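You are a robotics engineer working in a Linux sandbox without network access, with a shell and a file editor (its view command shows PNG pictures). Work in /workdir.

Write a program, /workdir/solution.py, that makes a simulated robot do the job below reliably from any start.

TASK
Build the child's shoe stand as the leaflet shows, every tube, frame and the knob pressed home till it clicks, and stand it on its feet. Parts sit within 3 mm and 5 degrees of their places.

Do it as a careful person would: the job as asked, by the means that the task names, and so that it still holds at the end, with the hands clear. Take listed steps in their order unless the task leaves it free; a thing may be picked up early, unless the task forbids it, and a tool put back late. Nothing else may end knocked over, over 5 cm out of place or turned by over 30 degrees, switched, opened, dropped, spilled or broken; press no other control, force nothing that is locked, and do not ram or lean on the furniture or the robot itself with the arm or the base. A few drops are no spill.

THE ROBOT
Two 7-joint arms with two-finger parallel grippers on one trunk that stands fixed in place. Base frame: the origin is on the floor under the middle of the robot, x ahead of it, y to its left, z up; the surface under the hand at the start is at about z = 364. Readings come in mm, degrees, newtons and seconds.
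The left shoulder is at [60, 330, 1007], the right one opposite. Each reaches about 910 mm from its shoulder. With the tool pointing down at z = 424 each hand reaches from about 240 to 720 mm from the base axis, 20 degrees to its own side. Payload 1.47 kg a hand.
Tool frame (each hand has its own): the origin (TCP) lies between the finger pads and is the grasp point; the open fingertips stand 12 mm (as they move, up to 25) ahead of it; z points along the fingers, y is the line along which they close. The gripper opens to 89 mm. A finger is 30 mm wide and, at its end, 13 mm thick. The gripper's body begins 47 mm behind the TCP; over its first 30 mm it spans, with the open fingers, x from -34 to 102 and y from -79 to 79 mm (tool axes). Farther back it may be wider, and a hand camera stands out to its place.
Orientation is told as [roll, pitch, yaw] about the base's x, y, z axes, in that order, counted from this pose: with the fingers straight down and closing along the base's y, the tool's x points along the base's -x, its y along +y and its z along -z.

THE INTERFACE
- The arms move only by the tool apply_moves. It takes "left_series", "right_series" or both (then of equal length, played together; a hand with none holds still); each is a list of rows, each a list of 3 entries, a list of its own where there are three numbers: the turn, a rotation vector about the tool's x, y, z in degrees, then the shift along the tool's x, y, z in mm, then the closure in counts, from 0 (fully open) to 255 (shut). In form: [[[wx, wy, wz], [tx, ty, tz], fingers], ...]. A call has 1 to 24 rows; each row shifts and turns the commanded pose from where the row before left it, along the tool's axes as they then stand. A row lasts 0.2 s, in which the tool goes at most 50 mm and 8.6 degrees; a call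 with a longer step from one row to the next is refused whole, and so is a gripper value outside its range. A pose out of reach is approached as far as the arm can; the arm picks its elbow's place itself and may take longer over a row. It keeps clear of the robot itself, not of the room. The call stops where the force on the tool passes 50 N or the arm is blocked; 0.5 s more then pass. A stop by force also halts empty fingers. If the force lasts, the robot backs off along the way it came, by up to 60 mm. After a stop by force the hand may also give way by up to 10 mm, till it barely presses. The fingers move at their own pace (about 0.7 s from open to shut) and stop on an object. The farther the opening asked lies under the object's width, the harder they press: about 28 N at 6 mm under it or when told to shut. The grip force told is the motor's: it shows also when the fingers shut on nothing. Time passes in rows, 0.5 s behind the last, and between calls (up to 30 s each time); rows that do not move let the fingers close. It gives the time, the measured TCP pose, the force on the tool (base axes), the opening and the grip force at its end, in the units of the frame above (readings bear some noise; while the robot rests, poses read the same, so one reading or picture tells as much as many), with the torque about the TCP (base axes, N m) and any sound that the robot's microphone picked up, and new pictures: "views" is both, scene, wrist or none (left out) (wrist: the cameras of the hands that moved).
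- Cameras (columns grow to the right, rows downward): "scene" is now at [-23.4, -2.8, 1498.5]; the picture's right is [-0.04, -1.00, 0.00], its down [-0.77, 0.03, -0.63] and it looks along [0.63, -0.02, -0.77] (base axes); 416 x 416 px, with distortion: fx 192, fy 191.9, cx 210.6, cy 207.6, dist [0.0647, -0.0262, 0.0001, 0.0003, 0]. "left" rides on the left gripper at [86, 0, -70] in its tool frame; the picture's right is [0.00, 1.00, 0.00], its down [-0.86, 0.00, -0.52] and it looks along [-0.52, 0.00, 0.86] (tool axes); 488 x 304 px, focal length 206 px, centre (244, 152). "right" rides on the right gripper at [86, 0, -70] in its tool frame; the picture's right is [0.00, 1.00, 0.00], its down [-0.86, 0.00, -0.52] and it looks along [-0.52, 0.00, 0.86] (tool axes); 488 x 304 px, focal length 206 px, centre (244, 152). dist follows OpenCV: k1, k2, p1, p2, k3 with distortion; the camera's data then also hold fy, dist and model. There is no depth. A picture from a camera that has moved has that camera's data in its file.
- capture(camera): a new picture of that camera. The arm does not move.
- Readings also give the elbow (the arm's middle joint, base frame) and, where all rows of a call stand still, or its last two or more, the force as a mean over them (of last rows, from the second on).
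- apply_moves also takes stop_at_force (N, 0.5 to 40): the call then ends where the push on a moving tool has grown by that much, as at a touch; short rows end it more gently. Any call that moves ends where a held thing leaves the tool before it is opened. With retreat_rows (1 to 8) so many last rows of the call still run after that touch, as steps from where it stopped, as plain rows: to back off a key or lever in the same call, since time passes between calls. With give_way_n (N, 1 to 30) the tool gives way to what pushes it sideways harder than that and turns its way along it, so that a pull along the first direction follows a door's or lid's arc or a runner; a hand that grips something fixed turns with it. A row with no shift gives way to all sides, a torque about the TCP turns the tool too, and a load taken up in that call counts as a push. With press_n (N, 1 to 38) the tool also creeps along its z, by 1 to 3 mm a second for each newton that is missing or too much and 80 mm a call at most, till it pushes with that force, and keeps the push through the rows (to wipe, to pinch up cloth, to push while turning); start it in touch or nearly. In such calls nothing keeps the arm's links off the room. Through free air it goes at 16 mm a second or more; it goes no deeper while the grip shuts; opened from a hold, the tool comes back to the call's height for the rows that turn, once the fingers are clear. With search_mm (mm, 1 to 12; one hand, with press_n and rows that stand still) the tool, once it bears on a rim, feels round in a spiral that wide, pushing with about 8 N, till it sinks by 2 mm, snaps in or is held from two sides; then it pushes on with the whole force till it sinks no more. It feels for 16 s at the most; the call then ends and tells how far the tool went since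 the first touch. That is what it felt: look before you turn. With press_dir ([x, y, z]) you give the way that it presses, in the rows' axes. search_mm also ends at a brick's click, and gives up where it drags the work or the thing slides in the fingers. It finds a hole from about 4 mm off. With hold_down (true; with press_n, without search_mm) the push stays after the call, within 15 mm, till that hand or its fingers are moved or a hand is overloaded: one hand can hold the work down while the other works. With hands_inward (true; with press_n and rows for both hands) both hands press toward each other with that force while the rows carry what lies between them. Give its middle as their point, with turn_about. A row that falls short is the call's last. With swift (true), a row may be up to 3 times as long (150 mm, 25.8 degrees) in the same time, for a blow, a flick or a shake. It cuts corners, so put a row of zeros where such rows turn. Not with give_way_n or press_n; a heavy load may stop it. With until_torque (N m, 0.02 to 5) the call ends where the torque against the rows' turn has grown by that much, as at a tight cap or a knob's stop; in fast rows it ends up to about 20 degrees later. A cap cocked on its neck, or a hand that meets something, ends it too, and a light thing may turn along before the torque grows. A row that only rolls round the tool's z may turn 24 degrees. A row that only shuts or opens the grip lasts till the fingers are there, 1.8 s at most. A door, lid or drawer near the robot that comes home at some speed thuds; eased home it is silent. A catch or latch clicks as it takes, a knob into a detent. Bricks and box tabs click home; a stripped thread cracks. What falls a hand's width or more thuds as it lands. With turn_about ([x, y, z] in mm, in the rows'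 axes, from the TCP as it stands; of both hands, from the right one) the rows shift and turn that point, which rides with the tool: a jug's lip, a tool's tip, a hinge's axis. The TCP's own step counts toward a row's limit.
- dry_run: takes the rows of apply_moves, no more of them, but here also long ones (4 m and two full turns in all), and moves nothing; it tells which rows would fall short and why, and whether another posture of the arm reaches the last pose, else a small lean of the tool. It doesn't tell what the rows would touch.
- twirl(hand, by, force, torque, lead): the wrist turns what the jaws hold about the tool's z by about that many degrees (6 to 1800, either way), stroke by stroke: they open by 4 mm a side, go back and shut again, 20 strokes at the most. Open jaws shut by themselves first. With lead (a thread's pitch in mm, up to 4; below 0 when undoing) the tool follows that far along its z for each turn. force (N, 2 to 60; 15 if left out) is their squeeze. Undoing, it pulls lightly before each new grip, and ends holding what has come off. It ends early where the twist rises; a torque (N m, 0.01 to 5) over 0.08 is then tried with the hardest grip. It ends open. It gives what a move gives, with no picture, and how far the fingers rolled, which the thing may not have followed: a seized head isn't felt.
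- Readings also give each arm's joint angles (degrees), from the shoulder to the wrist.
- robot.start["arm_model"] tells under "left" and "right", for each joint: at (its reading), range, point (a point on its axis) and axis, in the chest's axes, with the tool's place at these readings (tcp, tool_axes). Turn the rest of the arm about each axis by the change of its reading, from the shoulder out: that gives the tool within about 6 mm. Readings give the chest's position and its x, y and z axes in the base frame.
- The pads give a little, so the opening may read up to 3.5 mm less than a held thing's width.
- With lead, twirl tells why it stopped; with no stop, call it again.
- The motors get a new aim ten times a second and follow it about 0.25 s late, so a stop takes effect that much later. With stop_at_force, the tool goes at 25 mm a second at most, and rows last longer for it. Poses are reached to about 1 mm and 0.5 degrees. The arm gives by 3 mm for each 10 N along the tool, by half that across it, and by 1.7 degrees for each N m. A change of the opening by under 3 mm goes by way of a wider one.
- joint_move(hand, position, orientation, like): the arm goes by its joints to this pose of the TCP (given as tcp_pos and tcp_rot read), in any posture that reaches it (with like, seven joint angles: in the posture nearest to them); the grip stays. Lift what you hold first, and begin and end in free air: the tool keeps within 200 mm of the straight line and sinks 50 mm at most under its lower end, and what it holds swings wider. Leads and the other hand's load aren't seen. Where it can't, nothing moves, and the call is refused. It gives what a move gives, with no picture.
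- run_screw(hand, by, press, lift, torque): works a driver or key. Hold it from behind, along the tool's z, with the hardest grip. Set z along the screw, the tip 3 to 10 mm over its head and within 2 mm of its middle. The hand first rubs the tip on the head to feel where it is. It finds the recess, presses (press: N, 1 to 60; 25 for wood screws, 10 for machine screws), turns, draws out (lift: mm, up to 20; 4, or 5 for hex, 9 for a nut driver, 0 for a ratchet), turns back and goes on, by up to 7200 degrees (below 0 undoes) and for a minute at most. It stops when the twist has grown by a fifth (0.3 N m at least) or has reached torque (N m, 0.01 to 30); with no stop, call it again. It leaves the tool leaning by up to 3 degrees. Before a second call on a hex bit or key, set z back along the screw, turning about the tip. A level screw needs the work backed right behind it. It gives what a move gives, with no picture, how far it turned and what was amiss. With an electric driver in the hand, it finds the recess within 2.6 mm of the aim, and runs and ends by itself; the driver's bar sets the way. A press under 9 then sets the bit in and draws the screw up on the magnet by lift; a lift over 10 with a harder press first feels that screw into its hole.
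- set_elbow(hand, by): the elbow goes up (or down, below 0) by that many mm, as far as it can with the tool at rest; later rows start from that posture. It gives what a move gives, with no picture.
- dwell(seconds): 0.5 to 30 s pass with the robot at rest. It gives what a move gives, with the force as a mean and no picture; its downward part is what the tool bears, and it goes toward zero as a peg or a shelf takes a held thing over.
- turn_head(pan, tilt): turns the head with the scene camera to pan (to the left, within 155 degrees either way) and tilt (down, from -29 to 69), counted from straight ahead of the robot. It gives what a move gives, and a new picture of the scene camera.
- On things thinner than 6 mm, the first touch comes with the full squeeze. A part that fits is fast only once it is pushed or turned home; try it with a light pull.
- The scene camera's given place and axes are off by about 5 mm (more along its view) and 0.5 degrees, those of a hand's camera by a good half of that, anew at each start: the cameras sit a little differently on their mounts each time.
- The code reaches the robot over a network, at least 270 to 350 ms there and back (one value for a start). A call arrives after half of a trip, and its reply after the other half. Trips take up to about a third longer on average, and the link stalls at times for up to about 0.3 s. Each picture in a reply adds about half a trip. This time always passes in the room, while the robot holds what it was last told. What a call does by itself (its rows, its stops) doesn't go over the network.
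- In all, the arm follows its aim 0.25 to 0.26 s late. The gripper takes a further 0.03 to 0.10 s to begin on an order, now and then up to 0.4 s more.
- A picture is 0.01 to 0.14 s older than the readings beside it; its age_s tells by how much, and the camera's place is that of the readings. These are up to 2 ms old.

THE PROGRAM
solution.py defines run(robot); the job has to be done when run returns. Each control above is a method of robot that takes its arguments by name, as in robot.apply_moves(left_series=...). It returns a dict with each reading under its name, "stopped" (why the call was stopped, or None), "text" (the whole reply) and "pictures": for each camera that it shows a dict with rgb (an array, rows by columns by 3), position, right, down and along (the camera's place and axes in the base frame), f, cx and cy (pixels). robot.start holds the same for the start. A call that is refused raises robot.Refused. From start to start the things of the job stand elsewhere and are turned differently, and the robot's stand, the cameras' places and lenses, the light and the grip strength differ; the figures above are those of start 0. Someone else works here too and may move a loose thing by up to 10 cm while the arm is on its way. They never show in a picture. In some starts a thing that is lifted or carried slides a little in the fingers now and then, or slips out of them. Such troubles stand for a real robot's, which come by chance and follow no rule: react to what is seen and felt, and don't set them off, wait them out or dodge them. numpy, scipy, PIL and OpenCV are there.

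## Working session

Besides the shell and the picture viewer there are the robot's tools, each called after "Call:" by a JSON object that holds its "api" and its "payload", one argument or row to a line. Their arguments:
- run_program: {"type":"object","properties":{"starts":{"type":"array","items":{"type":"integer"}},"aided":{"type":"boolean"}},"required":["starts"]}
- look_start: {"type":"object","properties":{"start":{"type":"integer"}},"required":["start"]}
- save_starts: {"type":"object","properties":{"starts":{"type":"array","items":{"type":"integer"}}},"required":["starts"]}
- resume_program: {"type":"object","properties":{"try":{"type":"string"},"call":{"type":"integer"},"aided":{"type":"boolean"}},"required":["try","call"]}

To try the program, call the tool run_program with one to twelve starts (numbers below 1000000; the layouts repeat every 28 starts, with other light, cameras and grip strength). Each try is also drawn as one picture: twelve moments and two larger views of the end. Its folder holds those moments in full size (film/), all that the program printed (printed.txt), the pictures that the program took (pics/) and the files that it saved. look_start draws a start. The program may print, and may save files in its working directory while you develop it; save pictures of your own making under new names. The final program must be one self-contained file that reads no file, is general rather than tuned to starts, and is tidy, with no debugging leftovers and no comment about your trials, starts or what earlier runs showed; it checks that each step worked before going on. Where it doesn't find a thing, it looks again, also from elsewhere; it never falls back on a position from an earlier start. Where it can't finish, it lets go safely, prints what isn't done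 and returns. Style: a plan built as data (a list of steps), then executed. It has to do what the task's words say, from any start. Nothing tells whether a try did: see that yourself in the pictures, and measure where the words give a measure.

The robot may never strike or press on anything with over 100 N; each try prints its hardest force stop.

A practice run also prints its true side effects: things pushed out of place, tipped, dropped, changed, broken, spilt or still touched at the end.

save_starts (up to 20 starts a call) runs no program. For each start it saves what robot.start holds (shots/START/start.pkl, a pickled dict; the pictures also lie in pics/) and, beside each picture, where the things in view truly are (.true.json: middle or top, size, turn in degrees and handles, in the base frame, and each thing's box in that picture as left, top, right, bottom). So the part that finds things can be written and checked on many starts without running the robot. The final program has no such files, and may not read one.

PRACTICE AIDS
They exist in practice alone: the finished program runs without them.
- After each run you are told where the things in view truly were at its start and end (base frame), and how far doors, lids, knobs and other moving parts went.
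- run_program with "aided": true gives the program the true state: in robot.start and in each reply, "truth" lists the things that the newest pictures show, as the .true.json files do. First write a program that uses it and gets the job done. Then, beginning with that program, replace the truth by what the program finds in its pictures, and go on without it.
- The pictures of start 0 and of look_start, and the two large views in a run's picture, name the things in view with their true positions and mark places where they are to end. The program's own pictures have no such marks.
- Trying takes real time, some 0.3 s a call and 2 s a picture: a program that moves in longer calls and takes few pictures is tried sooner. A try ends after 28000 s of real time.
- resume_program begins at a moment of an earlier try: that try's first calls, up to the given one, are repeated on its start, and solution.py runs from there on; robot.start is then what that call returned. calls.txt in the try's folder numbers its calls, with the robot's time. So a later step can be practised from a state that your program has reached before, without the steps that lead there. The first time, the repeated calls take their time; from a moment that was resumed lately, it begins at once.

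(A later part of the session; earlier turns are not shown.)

```bash
cd /workdir; cat src/d_plan.py src/e_arm.py
```

```text
# ------------------------------------------------------------------ reach and room

SHOULDER = {"left": np.array([60.0, 330.0, 1007.0]), "right": np.array([60.0, -330.0, 1007.0])}
SIDE = {"left": 1, "right": -1}
WRIST_BACK, WRIST_OFFSET, WRIST_REACH = 247.0, 76.0, 638.0
UPPER_ARM, FOREARM = 298.0, 351.0
FINGER_TIP, FINGER_HALF = 24.5, 15.0


def outward(hand, place):
    """The direction from a shoulder to a place, seen from above."""
    return heading(np.asarray(place)[:2] - SHOULDER[hand][:2])


def facing(hand, tool):
    """How far the tool is turned from facing straight away from its shoulder."""
    return wrap(heading(tool[:3, 1]) + 90 - outward(hand, tool[:3, 3]))


def spare_reach(hand, tool):
    """How much farther the arm could stretch; below zero where the pose is not reached."""
    axis = tool[:3, 2]
    span = SHOULDER[hand] - (tool[:3, 3] - WRIST_BACK * axis)
    along = span @ axis
    spare = WRIST_REACH - np.hypot(along, norm(span - along * axis) - WRIST_OFFSET)
    return float(min(spare, 3 * (140 - abs(facing(hand, tool)))))


def hand_balls(opening):
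    """The gripper and wrist as balls (x, y, z, radius) in the tool frame."""
    half = opening / 2
    balls = [(0, 0, -82, 36), (0, 0, -125, 45), (0, 0, -170, 48), (0, 0, -215, 50), (0, 0, -250, 50),
             (84, 0, -76, 26), (50, 0, -85, 25)]
    for s in (1, -1):
        balls += [(x, s * (half + 5), z, 7) for x in (-9, 9) for z in (17, 2, -13)]
        balls += [(0, s * (half + 14), -30, 16), (0, s * (half / 2 + 36), -58, 20), (0, s * 26, -85, 34)]
    return np.array(balls, float)


def frame_balls(colour):
    balls = [(*(np.array(a) + t * (np.array(b) - np.array(a))), 8, 8)
             for a, b in BARS for t in np.linspace(0.02, 0.98, 12)]
    balls += [(*s, z, 13) for s in SOCKETS for z in {13, max(13, BOSS_HEIGHT[colour] - 12)}]
    return np.array(balls, float)


def tube_balls(name):
    return np.array([[0, 0, z, TUBE_WIDTH[name] / 2] for z in np.linspace(6, TUBE_LENGTH - 6, 12)])


def part_balls(name):
    if name == "knob":
        return np.array([[0, 0, 15, 15.0]])
    return tube_balls(name) if name in TUBE_WIDTH else frame_balls(name)


def box(pose, size):
    """A box that stands on the origin of the pose."""
    return pose @ rigid(None, [0, 0, size[2] / 2]), np.array(size, float) / 2


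def frame_boxes(colour, pose):
    boxes = [box(pose @ flat(*(np.add(a, b) / 2), 0, heading(np.subtract(b, a))),
                 (norm(np.subtract(b, a)), BAR, BAR_HEIGHT[colour])) for a, b in BARS]
    return boxes + [box(pose @ flat(*s, 0, 0), (25, 25, BOSS_HEIGHT[colour])) for s in SOCKETS]


def box_corners(item):
    return apply(item[0], item[1] * np.array(list(itertools.product((1, -1), repeat=3))))


def arm_balls(hand, tools):
    """The middles of balls along the wrist and the forearm, with the elbow up."""
    axes = tools[:, :3, 2]
    back = tools[:, :3, 3] - WRIST_BACK * axes
    wrist = back + WRIST_OFFSET * unit(across(SHOULDER[hand] - back, axes))
    span = wrist - SHOULDER[hand]
    length = np.minimum(np.linalg.norm(span, axis=1, keepdims=True), UPPER_ARM + FOREARM - 1)
    along = (UPPER_ARM ** 2 - FOREARM ** 2 + length ** 2) / (2 * length)
    elbow = SHOULDER[hand] + along * unit(span) \
        + 0.8 * np.sqrt(np.maximum(UPPER_ARM ** 2 - along ** 2, 0)) * unit(across(np.array([0, 0, 1.0]), unit(span)))
    return np.vstack([wrist + share * (elbow - wrist) for share in (0, 0.15, 0.3, 0.45, 0.6)])


def room(poses, balls, boxes, hand=None):
    """The least gap (40 at most) between the boxes and the balls, taken through the poses by that hand."""
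    poses = np.array(poses)
    middles = (poses[:, None, :3, :3] @ balls[None, :, :3, None])[..., 0] + poses[:, None, :3, 3]
    middles, radii = middles.reshape(-1, 3), np.tile(balls[:, 3], len(poses))
    if hand:
        arm = arm_balls(hand, poses)
        middles, radii = np.vstack([middles, arm]), np.r_[radii, np.full(len(arm), 66.0)]
    least = 40.0
    for pose, half in boxes:
        near = abs(middles[:, 2] - pose[2, 3]) < abs(pose[2, :3]) @ half + radii + least
        if near.any():
            out = abs((middles[near] - pose[:3, 3]) @ pose[:3, :3]) - half
            distance = np.sqrt((np.maximum(out, 0) ** 2).sum(1)) + np.minimum(out.max(1), 0)
            least = min(least, float((distance - radii[near]).min()))
    return least


def bar_grasp(place, direction, tilt, clearance=2.0):
    """The tool, in a frame's axes, with its fingertips astride a bar and just off the table."""
    t = np.radians(tilt)
    ahead = FINGER_TIP * np.sin(t) - FINGER_HALF * np.cos(t) * min(tilt / 35, 1)
    along = np.array([np.cos(np.radians(direction)), np.sin(np.radians(direction))])
    return tool_at([*(np.array(place) - ahead * along),
                    FINGER_TIP * np.cos(t) + FINGER_HALF * np.sin(t) + clearance], direction, tilt)


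def frame_grasps():
    """(cost, tool in the frame's axes); those near the frame's middle cost least."""
    roof = heading([110 - KNEE, -RAIL])
    bars = [(0, (35, 0), 90), (14, (-80, 0), 90), (18, (-15, RAIL), 0), (18, (-15, -RAIL), 0),
            (22, (88, 43), roof), (22, (88, -43), -roof)]
    return [(cost + abs(tilt - 22) * 0.35, bar_grasp(place, direction + back, tilt))
            for cost, place, direction in bars for back in (0, 180) for tilt in range(0, 60, 5)]


FRAME_GRASPS = frame_grasps()
BAR_OPENING, FRAME_HOVER = 32.0, 22.0
TUBE_GRIP = TUBE_LENGTH - 14        # where a tube is held, from its lower end


def carry_ways(hand, start, hover):
    """Ways for a frame from where it lies to just over its place, the simplest first."""
    high = hover[2, 3] - start[2, 3]
    for lift in (50, 170):
        up = shifted(start, z=lift)
        if lift > high:
            yield [start, up, shifted(hover, z=lift - high), hover]
            yield [start, up, flat(*hover[:2, 3], up[2, 3], yaw_of(start)), shifted(hover, z=lift - high), hover]
    for aside, x in itertools.product((SIDE[hand] * 230, SIDE[hand] * 290, SIDE[hand] * 360, -SIDE[hand] * 250), (40, -20, -80)):
        via = shifted(hover, x=x, y=aside, z=max(10, 75 - high))
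        over = shifted(hover, z=max(0, 75 - high))
        for lift in (75, 130, 35):
            up = shifted(start, z=lift)
            yield [start, up, via, over, hover]
            yield [start, up, flat(*via[:2, 3], max(up[2, 3], start[2, 3] + 75), yaw_of(start)), via, over, hover]


def plan_carry(colour, start, goal, boxes, worst=np.inf):
    """The best (hand, grasp, way of the frame) to take a frame to just over its goal, or None."""
    hover = shifted(goal, z=FRAME_HOVER)
    balls, body = hand_balls(BAR_OPENING), frame_balls(colour)
    tight = min(2, room([start], body, boxes) - 1.5)
    choices = []
    for hand, (cost, grasp) in itertools.product(SIDE, FRAME_GRASPS):
        spare = min(spare_reach(hand, pose @ grasp) for pose in (start, shifted(start, z=60), goal, shifted(hover, z=20)))
        cost += 0.5 * max(0, 25 - spare)
        if spare > 0 and cost < worst:
            choices.append((cost, hand, grasp))
    ways = {hand: [[way, None, None] for way in carry_ways(hand, start, hover)] for hand in SIDE}
    for _, hand, grasp in sorted(choices, key=lambda item: item[0]):
        if room([shifted(pose, z=z) @ grasp for pose in (start, goal) for z in (0, 30, 60)], balls, boxes, hand) < 3:
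            continue
        for entry in ways[hand]:
            way, steps, free = entry
            if free is False or any(spare_reach(hand, pose @ grasp) < 0 for pose in way):
                continue
            if free is None:
                steps = entry[1] = between(way[1:], 25, 8)
                free = entry[2] = (room(between([shifted(start, z=32), way[1]], 15, 8), body, boxes) > tight
                                   and room(steps, body, boxes) > 8)
            if free and all(spare_reach(hand, pose @ grasp) >= 0 for pose in steps) \
                    and room([pose @ grasp for pose in steps], balls, boxes, hand) > 10:
                return hand, grasp, way
    return None


def lying_grasp(pose, table, along, back, tilt):
    """The tool with its fingertips astride a lying tube, so far from the tube's lower end."""
    x, y, z = apply(pose, [0, 0, along])
    return shifted(bar_grasp((x, y), heading(pose[:3, 2]) + back, tilt, max(2, z - table - 11)), z=table)


def plan_pickup(name, pose, table, boxes):
    """(hand, the tube's pose with its upper end left free, grasp, opening) for a lying tube, or None."""
    choices = []
    for hand, end, along, (back, tilt) in itertools.product(
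            SIDE, (pose, pose @ rigid(turn([180, 0, 0]), [0, 0, TUBE_LENGTH])), range(6, 71, 8),
            ((0, 0), (0, 15), (0, 30), (0, 45), (0, 55), (180, 0))):
        tool = lying_grasp(end, table, along, back, tilt)
        spare = min(spare_reach(hand, tool), spare_reach(hand, shifted(tool, z=60)))
        if spare > 5:
            cost = 0.4 * abs(tilt - 10) + 0.2 * back + 0.2 * abs(along - 55) + 0.2 * abs(facing(hand, tool)) \
                + 0.03 * abs(tool[1, 3] - SHOULDER[hand][1]) + max(0, 30 - spare)
            choices.append((cost, hand, end, (along, back, tilt), tool))
    for play, needed in ((16, 2), (9, 0), (6, -3)):
        opening = TUBE_WIDTH[name] + play
        for _, hand, end, grasp, tool in sorted(choices, key=lambda item: item[0]):
            if room([shifted(tool, z=z) for z in (0, 20, 40, 60)], hand_balls(opening), boxes, hand) > needed:
                return hand, end, grasp, opening
    return None


def plan_handover(giver, taker, held, tilt, place):
    """The giver's tool pose and the taker's grasp for passing a tube on with both arms at ease.

    The two hands close square to each other, so that between them they set the tube straight.
    """
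    def strain(hand, tool):
        return norm(turn_of(inv(tool_at(place, outward(hand, place), 35)) @ tool) * [1, 1, 0.45]) ** 2

    choices = []
    for turned, lean, roll, side in itertools.product(range(-60, 61, 15), range(30, 76, 15), range(-120, 121, 15), (90, -90)):
        tool = tool_at([0, 0, 0], outward(giver, place) + turned, lean) @ flat(0, 0, 0, roll)
        tool = shifted(tool, *(place - apply(tool @ held, [0, 0, TUBE_LENGTH / 2])))
        grasp = tool_at([0, 0, TUBE_GRIP], side, tilt)
        choices.append((strain(giver, tool) + strain(taker, tool @ held @ grasp), tool, grasp))
    return min(choices, key=lambda item: item[0])[1:]


def least_tilt(hand, places, azimuth=None, spare=25, tilts=range(25, 65, 5)):
    """The most upright tilt of the tool with which the hand reaches all the places."""
    for tilt in tilts:
        if all(spare_reach(hand, tool_at(place, outward(hand, place) if azimuth is None else azimuth, tilt)) > spare
               for place in places):
            return tilt
    return None


def find_way(hand, start, goal, balls, boxes):
    """Tool poses from start to goal, over or round whatever stands between."""
    ways = []
    sideways = [(0, 0), (0, 140 * SIDE[hand]), (0, 240 * SIDE[hand]), (0, -140 * SIDE[hand]), (-140, 0)]
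    for rise, (x, y), end in itertools.product((0, 40, 80, 130, 190, 250, 320), sideways, (0, 1)):
        top = min(start[2, 3], goal[2, 3]) + rise
        a, b = (shifted(pose, z=max(0, top - pose[2, 3])) for pose in (start, goal))
        vias = [shifted((a, b)[end], x, y, max(a[2, 3], b[2, 3]) - (a, b)[end][2, 3])] if x or y else []
        if abs(facing(hand, a) - facing(hand, b)) > 120:       # the wrist must turn by way of its middle
            place = vias[0][:3, 3] if vias else (a[:3, 3] + b[:3, 3]) / 2
            half = (facing(hand, a) + facing(hand, b)) / 2 + outward(hand, place) - heading(a[:3, 1]) - 90
            vias = [rigid(turn([0, 0, half]) @ a[:3, :3], place)]
        if vias or not end:
            way = [start, a, *vias, b, goal]
            ways.append((sum(gap(p, q)[0] for p, q in zip(way, way[1:])) + 3 * abs(x), way))
    tight = min(12, room([start, goal], balls, boxes, hand)) - 1.5
    short = min(0, spare_reach(hand, start), spare_reach(hand, goal)) - 1
    best = min(0, tight), None
    for _, way in sorted(ways, key=lambda item: item[0]):
        over = [way[1]] + between(way[1:-1], 20, 8)
        legs = between(way[:2], 20, 8) + between(way[-2:], 20, 8)
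        if all(spare_reach(hand, pose) > short for pose in over) and room(legs, balls, boxes, hand) > tight:
            free = room(over, balls, boxes, hand)
            if free > 12:
                return way[1:]
            best = max(best, (free, way[1:]), key=lambda item: item[0])
    if best[1] is None:
        raise Trouble(f"the {hand} hand has no free way")
    return best[1]


def carried(balls, pose):
    """Balls given in a part's axes, in the axes of the tool that holds it at this pose."""
    return np.c_[apply(pose, balls[:, :3]), balls[:, 3]]


STAND_LIFT = 30.0


def raising_way(base, end):
    """Poses of the blue frame as the stand is tipped over its feet, lifted, and brought upright over its place."""
    feet = apply(base, [FOOT, 0, 0])
    way = []
    for angle in np.linspace(0, 90, 19):
        share = np.interp(angle, [20, 85], [0, 1])
        place = feet + share * (end[:3, 3] - feet) + [0, 0, np.interp(angle, [30, 52], [0, STAND_LIFT])]
        way.append(rigid(blend(base, end, share)[:3, :3] @ turn([0, -angle, 0]), place) @ rigid(None, [-FOOT, 0, 0]))
    return way


# ------------------------------------------------------------------ the robot

SHUT = 255


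def closure_for(opening):
    return int(np.interp(opening, [0, 36.8, 53.8, 89], [SHUT, 150, 100, 0]))


def opening_at(closure):
    return float(np.interp(closure, [0, 100, 150, SHUT], [89, 53.8, 36.8, 0]))


class Link:
    """Passes calls to the robot and keeps its latest readings and what it heard."""

    def __init__(self, robot):
        self.robot = robot
        self.state = dict(robot.start)
        self.sounds = []

    def call(self, name, **arguments):
        try:
            reply = getattr(self.robot, name)(**arguments)
        except self.robot.Refused as refusal:
            raise Trouble(f"{name} was refused: {refusal}") from refusal
        self.state.update(reply)
        for line in reply["text"].splitlines():
            if line.startswith("heard"):
                self.sounds.append(line.partition(":")[2].strip())
        return reply

    def snaps(self):
        return sum(sound.count("snap") + sound.count("click") for sound in self.sounds)


class Load:
    """What a hand holds: its width between the pads, its pose in the tool frame, and the opening that frees it."""

    def __init__(self, name, width, pose, opening):
        self.name, self.width, self.pose, self.opening = name, width, pose, opening


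class Arm:
    def __init__(self, link, name):
        self.link, self.name, self.side = link, name, SIDE[name]
        self.eye = Eye()
        self.offset = np.zeros(3)       # the camera's data place the tool better than the readings
        self.closure = 0
        self.aim = self.pose
        self.rest = tool_at([470, self.side * 480, 1100], self.side * 20, 20)
        self.load = None

    def reading(self, what):
        return self.link.state[f"{self.name}_{what}"]

    @property
    def pose(self):
        rotation = Rotation.from_euler("xyz", self.reading("tcp_rot"), degrees=True).as_matrix()
        return rigid(rotation @ TOOL_ZERO, np.array(self.reading("tcp_pos")) + self.offset)

    @property
    def force(self):
        return np.array(self.reading("force"), float)

    @property
    def opening(self):
        return float(self.reading("opening"))

    @property
    def twist(self):
        """How far the arm is wound out of the upright plane through its shoulder."""
        return float(abs(np.array(self.reading("joint angles"))[2::2]).max())

    @property
    def strained(self):
        return self.twist > 130 or (not self.load and self.reading("joint angles")[5] < 0)

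    @property
    def holds(self):
        return self.load is not None and -4.5 < self.opening - self.load.width < 4.5

    @property
    def balls(self):
        balls = hand_balls(max(self.opening, opening_at(self.closure)))
        return np.vstack([balls, carried(part_balls(self.load.name), self.load.pose)]) if self.load else balls

    def rows(self, poses):
        steps = [inv(a) @ b for a, b in zip([self.aim] + poses, poses)]
        return [[turn_of(step).round(4).tolist(), step[:3, 3].round(3).tolist(), self.closure] for step in steps]

    def move(self, *targets, step=40.0, angle=7.5, rest=0, **options):
        """Goes through the poses. Returns why it was stopped, or None."""
        way = between([self.aim, *targets], step, angle)
        way += [way[-1]] * rest
        for first in range(0, len(way), 24):
            part = way[first:first + 24]
            reply = self.link.call("apply_moves", **{f"{self.name}_series": self.rows(part)}, **options)
            self.aim = part[-1]
            if reply["stopped"]:
                self.aim = self.pose
                return str(reply["stopped"])
        return None

    def go(self, *targets, **options):
        """A move through free air."""
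        stopped = self.move(*targets, **options)
        self.aim = self.pose
        distance, turned = gap(self.pose, targets[-1])
        if self.load and not self.holds:
            raise Trouble(f"{NAMES[self.load.name]} slipped from the fingers")
        if stopped or distance > 12 or turned > 5:
            raise Trouble(f"the {self.name} arm did not get there ({stopped or 'out of reach'})")

    def settle(self, target, within=0.9):
        """Goes to a pose nearby and works off what is left."""
        for _ in range(3):
            distance, turned = gap(self.pose, target)
            if distance < within and turned < 0.4:
                break
            self.aim = self.pose
            self.go(target, step=20)

    def press(self, depth, force, step=3):
        """Goes straight down till it meets this force. Returns whether it did."""
        return self.move(shifted(self.aim, z=-depth), step=step, stop_at_force=force) is not None

    def can_follow(self, *targets):
        reply = self.link.call("dry_run", **{f"{self.name}_series": self.rows(list(targets))})
        return "fall short" not in reply["text"]

    def grip(self, closure):
        self.closure = closure
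        self.move(self.aim)

    def release(self, rise, straight_up=True):
        """Opens the fingers and takes them up, or back along their own line."""
        self.grip(closure_for(self.load.opening))
        self.load = None
        self.move(shifted(self.aim, z=rise) if straight_up else self.aim @ rigid(None, [0, 0, -rise]), step=25)
        self.aim = self.pose

    def look(self):
        picture = self.link.call("capture", camera=self.name)["pictures"][self.name]
        view = View(picture, self.eye, self.opening)
        change = view.tool[:3, 3] - self.pose[:3, 3]
        if norm(self.offset + change) < 4:
            self.offset = self.offset + change
            self.aim = shifted(self.aim, *change)
        return view

    def swing(self, target):
        """Goes by the joints, into the posture with the elbow up."""
        angles = Rotation.from_matrix(target[:3, :3] @ TOOL_ZERO).as_euler("xyz", degrees=True)
        base = -self.side * outward(self.name, target[:3, 3])
        self.link.call("joint_move", hand=self.name, position=(target[:3, 3] - self.offset).tolist(),
                       orientation=angles.tolist(), like=[base, 0, 0, 100, 0, 70, 0])
        self.aim = self.pose
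```

```bash
cd /workdir; cat src/f_bench.py; cat dev/wrap.py
```

```text
# ------------------------------------------------------------------ what is on the table

FRAMES = ("blue", "white", "red")
END_FOR_END = flat(SOCKETS[0, 0] + SOCKETS[2, 0], 0, 0, 180)       # a frame looks much the same turned so
HOLES = (-2 * HOLE_PITCH, -HOLE_PITCH, 0.0, HOLE_PITCH, 2 * HOLE_PITCH)
HANDY_X = 695.0      # up to here both hands reach all of the stand as it lies
ENOUGH = {"blue": 60, "white": 50, "red": 60, "left": 50, "right": 50, "knob": 12, "shelf": 40, "handrail": 40}


def kind(name):
    """The boards are named after the hand on whose side they lie."""
    return "board" if name in SIDE else name


class Bench:
    """Where the things are, as last seen."""

    def __init__(self):
        self.z = TABLE_GUESS
        self.near = self.far = self.sides = self.leaflet = None
        self.poses = {}
        self.stock = {board: dict.fromkeys(HOLES, "shelf") for board in SIDE}
        self.built = []
        self.astray = {}        # things that may lie anyhow, and about where
        self.filled = {colour: set() for colour in FRAMES}

    def seat(self, name, place):
        """The pose of a tube's lower end in a board's hole or a frame's socket."""
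        if name in SIDE:
            return self.poses[name] @ flat(place, HOLE_ROW, HOLE_FLOOR, 90)
        return self.poses[name] @ flat(*SOCKETS[place], BOSS_HEIGHT[name] - SOCKET_DEPTH, 0)

    def over(self, colour, socket):
        """Where the tool is when it holds a tube over a socket."""
        return apply(self.seat(colour, socket), [0, 0, TUBE_GRIP + 50])

    @staticmethod
    def middle(name, pose):
        return apply(pose, [0, 0, TUBE_LENGTH / 2 if name in TUBE_WIDTH else 0])

    def boxes_of(self, name):
        pose = self.poses[name]
        if name == "knob":
            return [box(pose, (KNOB_WIDTH, KNOB_WIDTH, KNOB_HEIGHT))]
        if name in TUBE_WIDTH:
            return [box(pose, (TUBE_WIDTH[name], TUBE_WIDTH[name], TUBE_LENGTH))]
        if name in SIDE:
            return [box(pose, (240, 120, BOARD_HEIGHT))] + [
                box(self.seat(name, place), (16, 16, TUBE_LENGTH)) for place in self.stock[name]]
        return frame_boxes(name, pose) + [
            box(self.seat(name, socket), (16, 16, TUBE_LENGTH)) for socket in self.filled[name]]

    def things(self, without=()):
        return [item for name in self.poses if name not in without for item in self.boxes_of(name)]

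    def boxes(self, without=()):
        """All that a hand or its load must keep clear of, but for the table top."""
        if self.leaflet is None:
            return self.things(without)
        foot = rigid(turn([0, 20, 0]), [self.far, np.mean(self.leaflet), self.z])
        return self.things(without) + [box(foot @ flat(20, 0, 0, 0), (40, np.ptp(self.leaflet), 300))]

    def table(self):
        return box(flat(self.near + 400, np.mean(self.sides), self.z - 30, 0), (800, np.ptp(self.sides), 30))

    def on_table(self, points, margin=0):
        x, y = np.asarray(points)[..., 0], np.asarray(points)[..., 1]
        return bool(((x > self.near + margin) & (y > self.sides[0] + margin) & (y < self.sides[1] - margin)).all())

    def fit(self, views, name, pose=None, freedom=None, **options):
        pose = self.poses[name] if pose is None else pose
        blockers = [box_corners(item) for item in self.things([] if name in (*SIDE, *self.built) else [name])]
        if name in self.built and lean_of(pose) > 20:
            blockers = []
        blockers = [corners for corners in blockers if corners[:, 2].max() > pose[2, 3] + 35]
        freedom = freedom or (ROUND if name == "knob" else FLAT)
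        return Fit(views, kind(name), pose, freedom, blockers, **options)

    def levels(self, name):
        """The heights at which a thing may rest."""
        if name in self.built:
            return [self.z + LEVEL[name]]
        if name == "knob":
            return [self.z + BOARD_HEIGHT, self.z]
        if name not in self.astray:
            return [self.z]
        if name in TUBE_WIDTH:
            tops = [LEVEL[colour] + BOSS_HEIGHT[colour] - 5 for colour in self.built[1:]]
        else:
            tops = [LEVEL[name] + 8] * bool(self.built)
        return [self.z + height for height in (5, BOARD_HEIGHT, *tops)]

    def guesses(self, view, name, around=None, reach=0):
        """Rough poses of a thing in a view, near a place or anywhere on the table, the best first."""
        area = (self.near - 10, self.far + 80, *self.sides) if around is None else (
            around[0] - reach, around[0] + reach, around[1] - reach, around[1] + reach)
        blockers = []
        if name in TUBE_WIDTH:
            alike = [item for other in ("white", "knob") if other in self.poses for item in self.boxes_of(other)]
            tall = [item for item in self.boxes([name]) if item[1][2] > 50]
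            floor = box(flat(self.near - 200, np.mean(self.sides), self.z, 0), (400, 1400, 0))
            blockers = [box_corners(item) for item in (*alike, *tall, floor)]
        poses = []
        for _, pose in sorted((found for z in self.levels(name) for found in search(view, kind(name), z, area, 3, blockers)),
                              key=lambda found: -found[0]):
            if name in SIDE and abs(wrap(yaw_of(pose) - yaw_of(self.poses[name]))) > 90:
                pose = pose @ flat(0, 0, 0, 180)
            if self.plausible(name, pose):
                poses.append(pose)
        return poses

    def plausible(self, name, pose):
        if name == "knob":
            over = any((abs(apply(inv(self.poses[board]), pose[:3, 3])[:2]) < [120, 60]).all() for board in SIDE)
            loose = [item for colour in FRAMES if colour in self.poses and colour not in self.built
                     for item in self.boxes_of(colour)]
            return over == (pose[2, 3] > self.z + 10) and pose[0, 3] < self.far - 20 \
                and room([flat(*pose[:2, 3], self.z + 5, 0)], np.array([[0, 0, 0, 1.0]]), loose) > 8
        return name not in SIDE or all(gap(pose, self.poses[other])[0] > 100 for other in SIDE if other != name)

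    def spot(self, view, name, around, reach):
        """Searches one view for a thing that rests level; returns its best fit, or None."""
        fits = [self.fit([view], name, pose) for pose in self.guesses(view, name, around, reach)]
        if name in FRAMES:
            fits += [self.fit([view], name, fit.pose @ END_FOR_END) for fit in fits]
        fits = [fit for fit in fits if fit.good(ENOUGH[name] * 1.5, 0.65)]
        return max(fits, key=lambda fit: fit.count * fit.share, default=None)

    def spot_slanted(self, views, name, around):
        """Searches several views for a thing that may lie at a slant; returns its best fit, or None."""
        def best(poses):
            fits = [self.fit(views, name, pose, FREE, spans=(12, 9, 7, 5, 3, 2)) for pose in poses]
            return max((fit for fit in fits if self.could_rest(name, fit.pose)),
                       key=lambda fit: fit.count * fit.share, default=None)

        fit = best([pose for view in views for pose in self.guesses(view, name, around, 130)[:4]])
        if fit and name in TUBE_WIDTH:
            fit = best([fit.pose @ flat(0, 0, along, 0) for along in (0, -15, 15, -35, 35, -60, 60)])
        elif fit:
            fit = best([fit.pose, fit.pose @ END_FOR_END])
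        log('     slanted', *((fit.count, fit.share, six(fit.pose)) if fit else [None]))  # DEV
        if not fit or not fit.good(ENOUGH[name] * 3, 0.74 if name in TUBE_WIDTH else 0.5):
            return None
        level = self.resting(name, fit.pose)
        if abs(apply(fit.pose, part_balls(name)[:, :3]) - apply(level, part_balls(name)[:, :3])).max() < 4:
            fit.pose = level
        return fit

    def could_rest(self, name, pose):
        """Whether a thing would lie on something at this pose, neither sunk into it nor in the air."""
        if name in TUBE_WIDTH and abs(lean_of(pose) - 90) > 35:
            return False
        sunk = -6 if name in TUBE_WIDTH else -14
        return sunk < room([pose], part_balls(name), [*self.boxes([name]), self.table()]) < 10

    def resting(self, name, pose):
        """The pose of a thing that has come to rest level on the table under this pose."""
        if name in TUBE_WIDTH and lean_of(pose) > 45:
            return flat(*self.middle(name, pose)[:2], self.z, heading(pose[:3, 2])) @ SHAPES[name].lying
        return flat(*pose[:2, 3], self.z, yaw_of(pose))

    def update(self, view, name):
        """Corrects a thing's pose from a view; returns whether the view shows it about where it was."""
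        fit = self.fit([view], name)
        log('   see', name, fit.count, fit.share, six(inv(self.poses[name]) @ fit.pose)[[0, 1, 5]])  # DEV
        enough = 25 if name in self.built and fit.share >= 0.8 else ENOUGH[name]
        if not fit.good(enough, 0.7):
            other = self.spot(view, name, self.poses[name][:3, 3], 130)
            if other and other.count > 1.15 * fit.count:
                log('   spotted', name, other.count, other.share, six(inv(self.poses[name]) @ other.pose)[[0, 1, 5]])  # DEV
                distance, turned = gap(other.pose, self.poses[name])
                self.move(name, other.pose)
                return distance < 20 and turned < 20
        if fit.good(enough):
            self.move(name, fit.pose)
        return fit.good(enough)

    def piece(self, name):
        """The parts that are in one piece with this one."""
        return self.built if name in self.built else [name]

    def move(self, name, pose):
        for other in set(self.piece(name)) - {name}:
            self.poses[other] = pose @ inv(self.poses[name]) @ self.poses[other]
        self.poses[name] = pose

    def calibrate(self, views):
        """Finds how a hand's camera sits on its mount, and with it where the things in its views lie."""
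        eye = views[0].eye
        for spans in ((9, 6, 4), (3, 2)):
            seen = {}
            for name in (*FRAMES, *SIDE):
                fits = [fit for fit in (self.fit([view], name, spans=spans) for view in views) if fit.good(80, 0.5)]
                fits = [fit for fit in fits if gap(fit.pose, fits[0].pose)[0] < 15]
                if len(fits) > 1:
                    seen[name] = fits
            if len(seen) < 2:
                raise Trouble("too little was seen to calibrate a hand's camera")

            def poses(x):
                return [fits[0].pose @ flat(x[6 + 3 * i], x[7 + 3 * i], 0, x[8 + 3 * i])
                        for i, fits in enumerate(seen.values())]

            def errors(x):
                return np.concatenate([trace.errors(pose, trace.view.camera @ nudge(x[:6]))
                                       for pose, fits in zip(poses(x), seen.values())
                                       for fit in fits for trace in fit.traces])

            x = solve(errors, [3, 3, 3, 0.4, 0.4, 0.4] + [10, 10, 5] * len(seen))
            log('calib', six(eye.error @ nudge(x[:6])), float(np.median(abs(errors(x)))), {k: len(v) for k, v in seen.items()})  # DEV
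            eye.error = eye.error @ nudge(x[:6])
            self.poses.update(zip(seen, poses(x)))

    def read_stock(self, views, board):
        """Finds the black handrail, which tells along which side of the board the tubes stand."""
        def brightness(choice):
            pose = self.poses[board] @ flat(0, 0, 0, choice[0]) @ flat(choice[1], HOLE_ROW, 0, 0)
            line = apply(pose, [[0, 0, z] for z in range(60, 141, 8)])
            values = []
            for view in views:
                pixels = view.project(line)
                shown = view.inside(pixels) & (view.sample(view.hidden(), pixels) < 0.5)
                values += list(view.sample(view.map("grey"), pixels)[shown])
            return np.mean(values) if len(values) > 5 else np.inf

        half_turn, place = min(itertools.product((0, 180), HOLES), key=brightness)
        log('stock', board, half_turn, place, np.array([brightness(c) for c in itertools.product((0, 180), HOLES)]))  # DEV
        self.poses[board] = self.poses[board] @ flat(0, 0, 0, half_turn)
        self.stock[board] = {**dict.fromkeys(HOLES, "shelf"), place: "handrail"}

    def choose_site(self):
        """The blue frame's place: apex toward the robot, as far from the edge as is handy, clear of all else."""
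        body, boxes = frame_balls("blue"), self.boxes(["blue"])
        middle = (self.poses["left"][1, 3] + self.poses["right"][1, 3]) / 2
        best = np.inf, None
        for x, y, yaw in itertools.product(self.near + np.arange(135, 216, 10), range(-90, 91, 10), (180, 172, 188)):
            pose = flat(x, middle + y, self.z, yaw)
            free = room([pose], body, boxes)
            cost = 3 * max(0, 22 - free) + 0.4 * abs(x + 0.4 * abs(middle + y) - HANDY_X) \
                + 0.1 * abs(y) + 0.15 * abs(middle + y) + 0.8 * abs(yaw - 180)
            if free > 3 and cost < best[0]:
                best = cost, pose
        if best[1] is None:
            raise Trouble("there is no room to build")
        return best[1]

    def free_places(self, name, close_to):
        """Where else a part could rest on the table, the nearest places first."""
        body, boxes = part_balls(name), self.boxes([name])
        middle = self.middle(name, close_to)
        attitude = shifted(self.resting(name, close_to), -middle[0], -middle[1])
        places = itertools.product(np.arange(self.near + 60, self.far - 20, 30),
                                   np.arange(self.sides[0] + 60, self.sides[1] - 60, 40), range(-180, 180, 30))
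        for x, y, turned in sorted(places, key=lambda p: norm(p[:2] - middle[:2]) + 1.2 * abs(p[2])):
            pose = flat(x, y, 0, turned) @ attitude
            if self.on_table(apply(pose, body[:, :3]), 10 if name in FRAMES else 45) and room([pose], body, boxes) > 10:
                yield pose

    def standing_place(self):
        """Where the blue frame's feet go when the stand is raised, so that all its feet are clear."""
        base = self.poses["blue"]
        feet = np.array([[-w, v, 10, 10] for w in range(0, int(STAND_LENGTH) + 1, 15) for v in (-RAIL, 0, RAIL)], float)
        boxes = self.boxes(self.built)
        x = self.near + np.clip((self.far - self.near - STAND_LENGTH) / 2 - 15, 25, 50)
        places = [flat(x, base[1, 3] + y, self.z, yaw) for y in range(-100, 101, 10) for yaw in (180, 172, 188)]
        return min(places, key=lambda pose: 3 * max(0, 20 - room([pose], feet, boxes))
                   + 0.1 * abs(pose[1, 3] - base[1, 3]) + 0.3 * abs(wrap(yaw_of(pose) - yaw_of(base))))


import pickle,time,base64
STATE = __STATE__
T0=time.time()
LOG=open('log.txt','w')
def log(*a): print(*[np.round(x,2) if isinstance(x,(float,np.ndarray,np.floating)) else x for x in a],flush=True,file=LOG)
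import warnings; warnings.simplefilter('ignore')
def six(T): return np.r_[T[:3,3],Rotation.from_matrix(T[:3,:3]).as_euler('xyz',degrees=True)]
np.set_printoptions(suppress=True,linewidth=200)
class Rec:
    def __init__(s,robot): s.r=robot; s.log=[]; s.start=robot.start; s.Refused=robot.Refused; s.n=0; s.first=0
    def __getattr__(s,name):
        f=getattr(s.r,name)
        def g(**k):
            s.n+=1
            r=f(**k); s.log.append((s.n,name,k,r))
            if 'heard' in r['text']: log('   #',s.n,[l for l in r['text'].split('\n') if 'heard' in l])
            if r.get('stopped') and 'as much as was asked' not in str(r['stopped']): log('   #',s.n,'STOP',r['stopped'])
            return r
        return g
def tube_truth(job,name,pose):
    m=apply(pose,[0,0,70]); T=[t for n,nm,k,r in job.link.robot.log[-1:] for t in r.get('truth') or [] if t['name']==name+' tube']
    if not T: return np.round(m),round(lean_of(pose))
    t=min(T,key=lambda t:norm(m-t['centre'])); d=apply(inv(flat(*m,heading(pose[:3,2]))),t['centre'])
    return 'at %s off %s lean %.0f/%.0f'%(np.round(m).astype(int),np.round(d).astype(int),90-abs(90-lean_of(pose)),90-abs(90-t.get('tilt',0)))
def dump(job,number):
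    return dict(number=number,n=job.link.robot.n,bench=job.bench.__dict__,arms={h:(a.eye.__dict__,a.offset,a.closure) for h,a in job.arms.items()})
def dev_step(job,number,text):
    rec=job.link.robot
    if number==0 and STATE:
        st=pickle.loads(base64.b64decode(STATE)); rec.first=st['number']; rec.n=st['n']
        job.bench.__dict__.update(st['bench'])
        for h,(e,o,c) in st['arms'].items():
            a=job.arms[h]; a.eye.__dict__.update(e); a.offset=o; a.closure=c; a.aim=a.pose
    if number<rec.first: return True
    log('==',number,text,'call',rec.n,'t',job.link.state.get('clock'),round(time.time()-T0))
    pickle.dump(dump(job,number),open(f'state{rec.n}.pkl','wb'))
real_run=run
def run(robot):
    rec=Rec(robot)
    try: real_run(rec); log('end',rec.n,round(time.time()-T0))
    finally: pickle.dump(rec.log,open('log.pkl','wb'))
```

```bash
cd /workdir; cat src/c_vision.py; cat dev/pics.py dev/calls.py dev/tt.py
```

```text
# ------------------------------------------------------------------ vision

class View:
    """One picture, with its camera's geometry."""

    def __init__(self, picture, eye, opening=None):
        self.eye = eye
        self.rgb = np.asarray(picture["rgb"], np.float32)
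        self.height, self.width = self.rgb.shape[:2]
        self.given = rigid(np.array([picture[k] for k in ("right", "down", "along")], float).T,
                           picture["position"])
        self.focal = np.array([picture["f"], picture.get("fy", picture["f"])], float)
        self.centre = np.array([picture["cx"], picture["cy"]], float) - 0.5
        self.dist = np.array(picture.get("dist", [0, 0]), float)[:2]
        self.opening = opening
        self.maps = {}

    @property
    def camera(self):
        return self.given @ self.eye.error

    @property
    def tool(self):
        return self.given @ inv(MOUNT)

    def project(self, points, camera=None):
        local = apply(inv(self.camera if camera is None else camera), points)
        xy = local[..., :2] / np.maximum(local[..., 2:], 5.0)
        r2 = np.minimum((xy ** 2).sum(-1, keepdims=True), 2.5)
        return np.clip(xy * (1 + self.dist[0] * r2 + self.dist[1] * r2 ** 2) * self.focal
                       + self.centre, -4000, 4000)

    def inside(self, pixels, margin=2):
        return ((pixels >= margin) & (pixels <= [self.width - 1 - margin, self.height - 1 - margin])).all(-1)

    def sample(self, image, pixels):
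        pixels = np.asarray(pixels, np.float32)
        grid = pixels.reshape(-1, pixels.shape[-2], 2)
        values = cv2.remap(image, grid[..., 0], grid[..., 1], cv2.INTER_CUBIC, borderMode=cv2.BORDER_REPLICATE)
        return values.reshape(pixels.shape[:-1] + image.shape[2:])

    def mask(self, pieces, scale=1):
        """Where the convex pieces (base frame) lie in the picture."""
        mask = np.zeros((self.height * scale, self.width * scale), np.uint8)
        for piece in pieces:
            hull = cv2.convexHull(self.project(piece).astype(np.float32))[:, 0]
            cv2.fillConvexPoly(mask, np.round(((hull + 0.5) * scale - 0.5) * 16).astype(np.int32), 1, shift=4)
        return mask

    def hidden(self, blockers=()):
        fingers = [] if self.opening is None else [apply(self.tool, p) for p in finger_pieces(self.opening)]
        return cv2.dilate(self.mask(fingers + list(blockers)), np.ones((5, 5), np.uint8)).astype(np.float32)

    def table_colour(self):
        """The commonest colour where the table top is expected."""
        grid = np.array([[x, y, TABLE_GUESS] for x in range(560, 960, 10) for y in range(-450, 450, 10)])
        pixels = self.project(grid)
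        pixels = pixels[self.inside(pixels) & (self.sample(self.hidden(), pixels) < 0.5)]
        if len(pixels) < 100:
            pixels = np.array([[u, v] for u in range(0, self.width, 8) for v in range(0, self.height // 2, 8)])
        colours = self.sample(self.rgb, pixels) + 1
        colour = np.median(colours, 0)
        for _ in range(4):
            off = np.log(np.maximum(colours, 1) / colour)
            apart = np.ptp(off, axis=1) + 0.15 * abs(off.mean(1))
            colour = np.median(colours[apart <= np.percentile(apart, 40)], 0)
        return np.maximum(colour, 5).astype(np.float32)

    def map(self, colour):
        """How strongly each pixel has this colour, the table counting as neutral."""
        if not self.maps:
            table = self.table_colour()
            if self.eye.tint is None:
                self.eye.tint = table / table.mean()
            r, g, b = cv2.split(cv2.GaussianBlur(self.rgb, (0, 0), 0.6) / (self.eye.tint * table.mean()))
            grey = (r + g + b) / 3
            self.maps = {"blue": b - r, "red": np.minimum(r - 2 * g + b, np.maximum(r - g, 0)), "wood": g - b, "grey": grey,
                         "white": grey, "pale": b, "bright": np.minimum(r, np.minimum(g, b)),
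                         "dark": 1 - np.maximum(r, np.maximum(g, b))}
        return self.maps[colour]


class Eye:
    """What is learnt about one camera: how it sits on its mount, and its colour cast."""

    def __init__(self):
        self.error = np.eye(4)
        self.tint = None


def nudge(six):
    return rigid(turn(six[3:]), six[:3])


def plan_view(view, colour, z, box, cell, blockers):
    """The colour map seen from straight above on the plane z, and where it is valid."""
    x, y = np.meshgrid(np.arange(box[0], box[1], cell), np.arange(box[2], box[3], cell))
    pixels = view.project(np.stack([x, y, np.full_like(x, z)], -1))
    valid = view.inside(pixels) & (view.sample(view.hidden(blockers), pixels) < 0.5)
    return view.sample(view.map(colour), pixels), valid


def longest_run(flags, values):
    ends = np.flatnonzero(np.diff(np.r_[0, flags, 0])).reshape(-1, 2)
    if not len(ends):
        raise Trouble("the table was not found")
    first, last = max(ends, key=lambda run: run[1] - run[0])
    return float(values[first]), float(values[last - 1])


def table_limits(view, z, middle, things):
    """The table's front edge and the leaflet's foot (x), and the sides of both (y)."""
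    x, y = np.meshgrid(np.arange(380, 1200, 4.0), middle + np.arange(-700, 701, 4.0))
    pixels = view.project(np.stack([x, y, np.full_like(x, z)], -1))
    off = np.log(np.maximum(view.sample(view.rgb, pixels), 1) / view.table_colour())
    apart = np.ptp(off, axis=2) + 0.35 * abs(off.mean(2))
    apart[view.sample(view.hidden(things), pixels) > 0.5] = 0
    apart[~view.inside(pixels)] = 1
    x, y = x[0], y[:, 0]
    near, far = longest_run(np.percentile(apart[abs(y - middle) < 170], 35, axis=0) < 0.085, x)
    sides = longest_run(np.percentile(apart[:, (x > near) & (x < far)], 35, axis=1) < 0.085, y)
    behind = np.median(apart[:, (x > far) & (x < far + 80)], axis=1) > 0.085
    return near, far, sides, longest_run(behind & (y > sides[0] + 30) & (y < sides[1] - 30), y)


def search(view, name, z, box=(420, 1100, -750, 750), count=3, blockers=()):
    """Rough poses (score, pose) of a part that lies flat on the plane z, the best first."""
    shape, cell = SHAPES[name], 2.0 if name == "knob" else 4.0
    half = 13 if name == "knob" else 42
    pad = half * cell
    wide = (box[0] - pad, box[1] + pad, box[2] - pad, box[3] + pad)
    image, valid = plan_view(view, shape.colour, z + shape.top, wide, cell, blockers)
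    if name in ("white", "knob", "shelf"):
        image = np.clip(image - 1, 0, 0.5)
    else:
        image = np.clip(image, 0, 0.25 if name == "board" else 0.5)
    image = (image * valid).astype(np.float32)
    found = []
    for yaw in [0] if name == "knob" else range(-180, 180 if name in BAR_HEIGHT else 0, 5):
        fine = np.zeros(((2 * half + 1) * 4,) * 2, np.uint8)
        for piece in shape.traced:
            corners = (apply(flat(0, 0, 0, yaw) @ shape.lying, piece)[:, :2] / cell + half + 0.5) * 4
            cv2.fillConvexPoly(fine, cv2.convexHull(np.round(corners - 0.5).astype(np.int32)), 255)
        body = cv2.resize(fine, (2 * half + 1,) * 2, interpolation=cv2.INTER_AREA).astype(np.float32) / 255
        around = cv2.dilate((body > 0.5).astype(np.uint8), np.ones((11, 11), np.uint8)) * (body < 0.05)
        kernel = (body / body.sum() - around / around.sum()).astype(np.float32)
        score = cv2.matchTemplate(image, kernel, cv2.TM_CCORR)
        for _ in range(2):
            _, best, _, (i, j) = cv2.minMaxLoc(score)
            found.append((best, flat(box[0] + i * cell, box[2] + j * cell, z, yaw)))
            cv2.circle(score, (i, j), int(half * 0.7), -1.0, -1)
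    distinct = []
    for score, pose in sorted(found, key=lambda item: -item[0]):
        if all(gap(pose, other)[0] > half * cell * 0.5 or (name in BAR_HEIGHT and gap(pose, other)[1] > 25)
               for _, other in distinct):
            distinct.append((score, pose))
    return [(score, pose @ shape.lying) for score, pose in distinct[:count]]


def outline(view, shape, pose, hidden):
    """Points of the shape's outline (own axes) that the view should show, with their normals."""
    points, normals = [], []
    for piece in shape.traced:
        pixels = view.project(apply(pose, piece))
        hull = cv2.convexHull(pixels.astype(np.float32), returnPoints=False)[:, 0]
        middle = pixels[hull].mean(0)
        for a, b in zip(hull, np.roll(hull, -1)):
            edge = pixels[b] - pixels[a]
            if norm(edge) > 0.3:
                normal = np.array([edge[1], -edge[0]]) / norm(edge)
                count = int(np.clip(norm(edge) / 2.5, 1, 150))
                shares = (np.arange(count)[:, None] + 0.5) / count
                points.append(piece[a] + shares * (piece[b] - piece[a]))
                normals.append(np.tile(normal * np.sign(normal @ (pixels[a] - middle)), (count, 1)))
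    if not points:
        return np.zeros((0, 3)), np.zeros((0, 2))
    points, normals = np.vstack(points), np.vstack(normals)
    pixels = view.project(apply(pose, points))
    keep = view.inside(pixels, 5) & (view.sample(hidden, pixels) < 0.5)
    keep &= apply(inv(view.camera) @ pose, points)[:, 2] > 25
    own = view.mask([apply(pose, piece) for piece in shape.pieces], 3)
    for out in (1.0, 2.5, 4.0):
        cells = np.clip(((pixels + out * normals + 0.5) * 3).astype(int), 0, [own.shape[1] - 1, own.shape[0] - 1])
        keep &= own[cells[:, 1], cells[:, 0]] == 0
    return points[keep], normals[keep]


class Trace:
    """The edges found in a view near a shape's expected outline."""

    def __init__(self, view, shape, pose, hidden, span):
        points, normals = outline(view, shape, pose, hidden)
        self.view, self.expected = view, len(points)
        self.points, self.normals, self.pixels = points[:0], normals[:0], normals[:0]
        if len(points) < 8:
            return
        pixels = view.project(apply(pose, points))
        offsets = np.arange(-span - 1, span + 1.01, 0.25)
        profile = view.sample(view.map(shape.colour), pixels[:, None] + normals[:, None] * offsets[None, :, None])
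        drop, offsets = profile[:, :-6] - profile[:, 6:], offsets[3:-3]
        best = (drop * (1 - 0.3 * (offsets / (span + 1)) ** 2)).argmax(1)
        inner, rows = np.clip(best, 1, len(offsets) - 2), np.arange(len(best))
        a, b, c = drop[rows, inner - 1], drop[rows, inner], drop[rows, inner + 1]
        at = offsets[inner] + np.clip(0.125 * (a - c) / np.minimum(a - 2 * b + c, -1e-9), -0.4, 0.4)
        keep = (best == inner) & (b > max(0.25 * np.percentile(b, 70), 0.025))
        self.points, self.normals = points[keep], normals[keep]
        self.pixels = (pixels + normals * at[:, None])[keep]

    def errors(self, pose, camera=None):
        return ((self.view.project(apply(pose, self.points), camera) - self.pixels) * self.normals).sum(1)


def solve(errors, spread, rounds=3):
    """Robust least squares for parameters that are expected within their spread of zero."""
    spread = np.asarray(spread, float)
    x = np.zeros(len(spread))
    first = errors(x)
    slopes = np.array([(errors(step) - first) / 0.01 for step in 0.01 * np.eye(len(x))]).T
    for _ in range(rounds * 2):
        now = first + slopes @ x
        weight = 1 / (1 + (now / max(0.5, 2 * np.median(abs(now)))) ** 2)
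        x = -np.linalg.solve(slopes.T @ (slopes * weight[:, None]) + np.diag(2 / spread ** 2),
                             slopes.T @ (first * weight))
    return x


FLAT = (30, 30, 1e-3, 1e-3, 1e-3, 10)
ROUND = (30, 30, 1e-3, 1e-3, 1e-3, 1e-3)
FREE = (20, 20, 20, 8, 8, 8)


class Fit:
    """A shape's pose refined on the edges in one or more views."""

    def __init__(self, views, name, pose, freedom=FLAT, blockers=(), spans=(7, 5, 3, 2)):
        shape = SHAPES[name]
        hidden = [view.hidden(blockers) for view in views]
        self.count = self.share = 0
        for span in spans:
            self.pose = pose
            self.traces = [Trace(view, shape, pose, mask, span) for view, mask in zip(views, hidden)]
            if sum(len(trace.points) for trace in self.traces) < 12:
                return
            pose = pose @ nudge(solve(lambda x: self.errors(self.pose @ nudge(x)), freedom))
        self.pose = pose
        self.count = int((abs(self.errors(pose)) < shape.blur).sum())
        self.share = self.count / sum(trace.expected for trace in self.traces)

    def errors(self, pose):
        return np.concatenate([trace.errors(pose) for trace in self.traces])

    def good(self, count, share=0.55):
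        return self.count >= count and self.share >= share
import pickle,sys,cv2,numpy as np
# pics.py run:n,n,n run:n ...
ims=[]
for a in sys.argv[1:]:
    run,ns=a.split(':'); L={n:(name,k,r) for n,name,k,r in pickle.load(open(f'/workdir/runs/{run}/log.pkl','rb'))}
    for n in map(int,ns.split(',')):
        while L[n][0]!='capture': n+=1
        im=cv2.cvtColor(np.asarray(L[n][2]['pictures'][L[n][1]['camera']]['rgb']),cv2.COLOR_RGB2BGR).copy()
        cv2.putText(im,f'{run[-5:]}:{n}',(4,14),0,0.5,(0,255,255),1); ims.append(im)
c=min(3,len(ims)); ims+=[ims[0]*0]*(-len(ims)%c)
cv2.imwrite('/tmp/a.png',np.vstack([np.hstack(ims[i:i+c]) for i in range(0,len(ims),c)]))
import pickle,sys,numpy as np,glob
run,a,b=sys.argv[1],int(sys.argv[2]),int(sys.argv[3])
L=pickle.load(open(glob.glob(f'/workdir/runs/{run}/log.pkl')[0],'rb'))
for n,name,k,r in L:
    if a<=n<=b:
        h='left' if 'left_series' in k or k.get('hand',k.get('camera'))=='left' else 'right'
        ex=[l[:230] for l in r['text'].split('\n') if ('short' in l or 'stopped' in l or 'heard' in l) and 'as much as was asked' not in l]
        if name=='capture':
            print(n,'capture',[(t['name'][:7],[round(x) for x in t['centre']],t.get('yaw')) for t in r.get('truth') or [] if any(w in t['name'] for w in sys.argv[4:])]); continue
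        f=lambda v:None if v is None else [round(x) for x in v]
        print(n,name[:5],h[0],len(k.get(h+'_series',[])),k.get('stop_at_force',''),'*' if r.get('stopped') else '',f(r.get(h+'_tcp_pos')),f(r.get(h+'_tcp_rot')),'F',f(r.get(h+'_force')),r.get(h+'_opening'),'J',f(r.get(h+'_joint angles')),*ex)
import sys,pickle,glob
sys.path.insert(0,'/workdir/dev')
from t9 import *
# tt.py run a b : parts near the tool in the tool frame, and tilted things
L=pickle.load(open('/workdir/runs/'+sys.argv[1]+'/log.pkl','rb')); a,b=map(int,sys.argv[2:4])
for n,nm,k,r in L:
    if nm=='capture' and a<=n<=b:
        v=View(r['pictures'][k['camera']],Eye()); out=[]
        for t in r.get('truth') or []:
            loc=apply(inv(v.tool),t['centre'])
            if (norm(loc)<90 and ('tube' in t['name'] or 'knob' in t['name'])) or t.get('tilt',0)>3: out.append((t['name'][:6],[round(x) for x in t['centre']],'tilt',t.get('tilt'),'yaw',t.get('yaw'),*(['loc',np.round(loc).astype(int).tolist()] if norm(loc)<120 else [])))
        print(n,k['camera'][0],np.round(v.tool[:3,3]).astype(int),*out)
```

```bash
cd /workdir; awk '/== 5 /,0' runs/025_start2813/log.txt | cut -c1-170 | head -70; echo ------; awk '/== 3 /,0' runs/025_start2811/log.txt | cut -c1-170 | head -30; grep -n "^==" runs/025_start2806/log.txt
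```

```text
------
```

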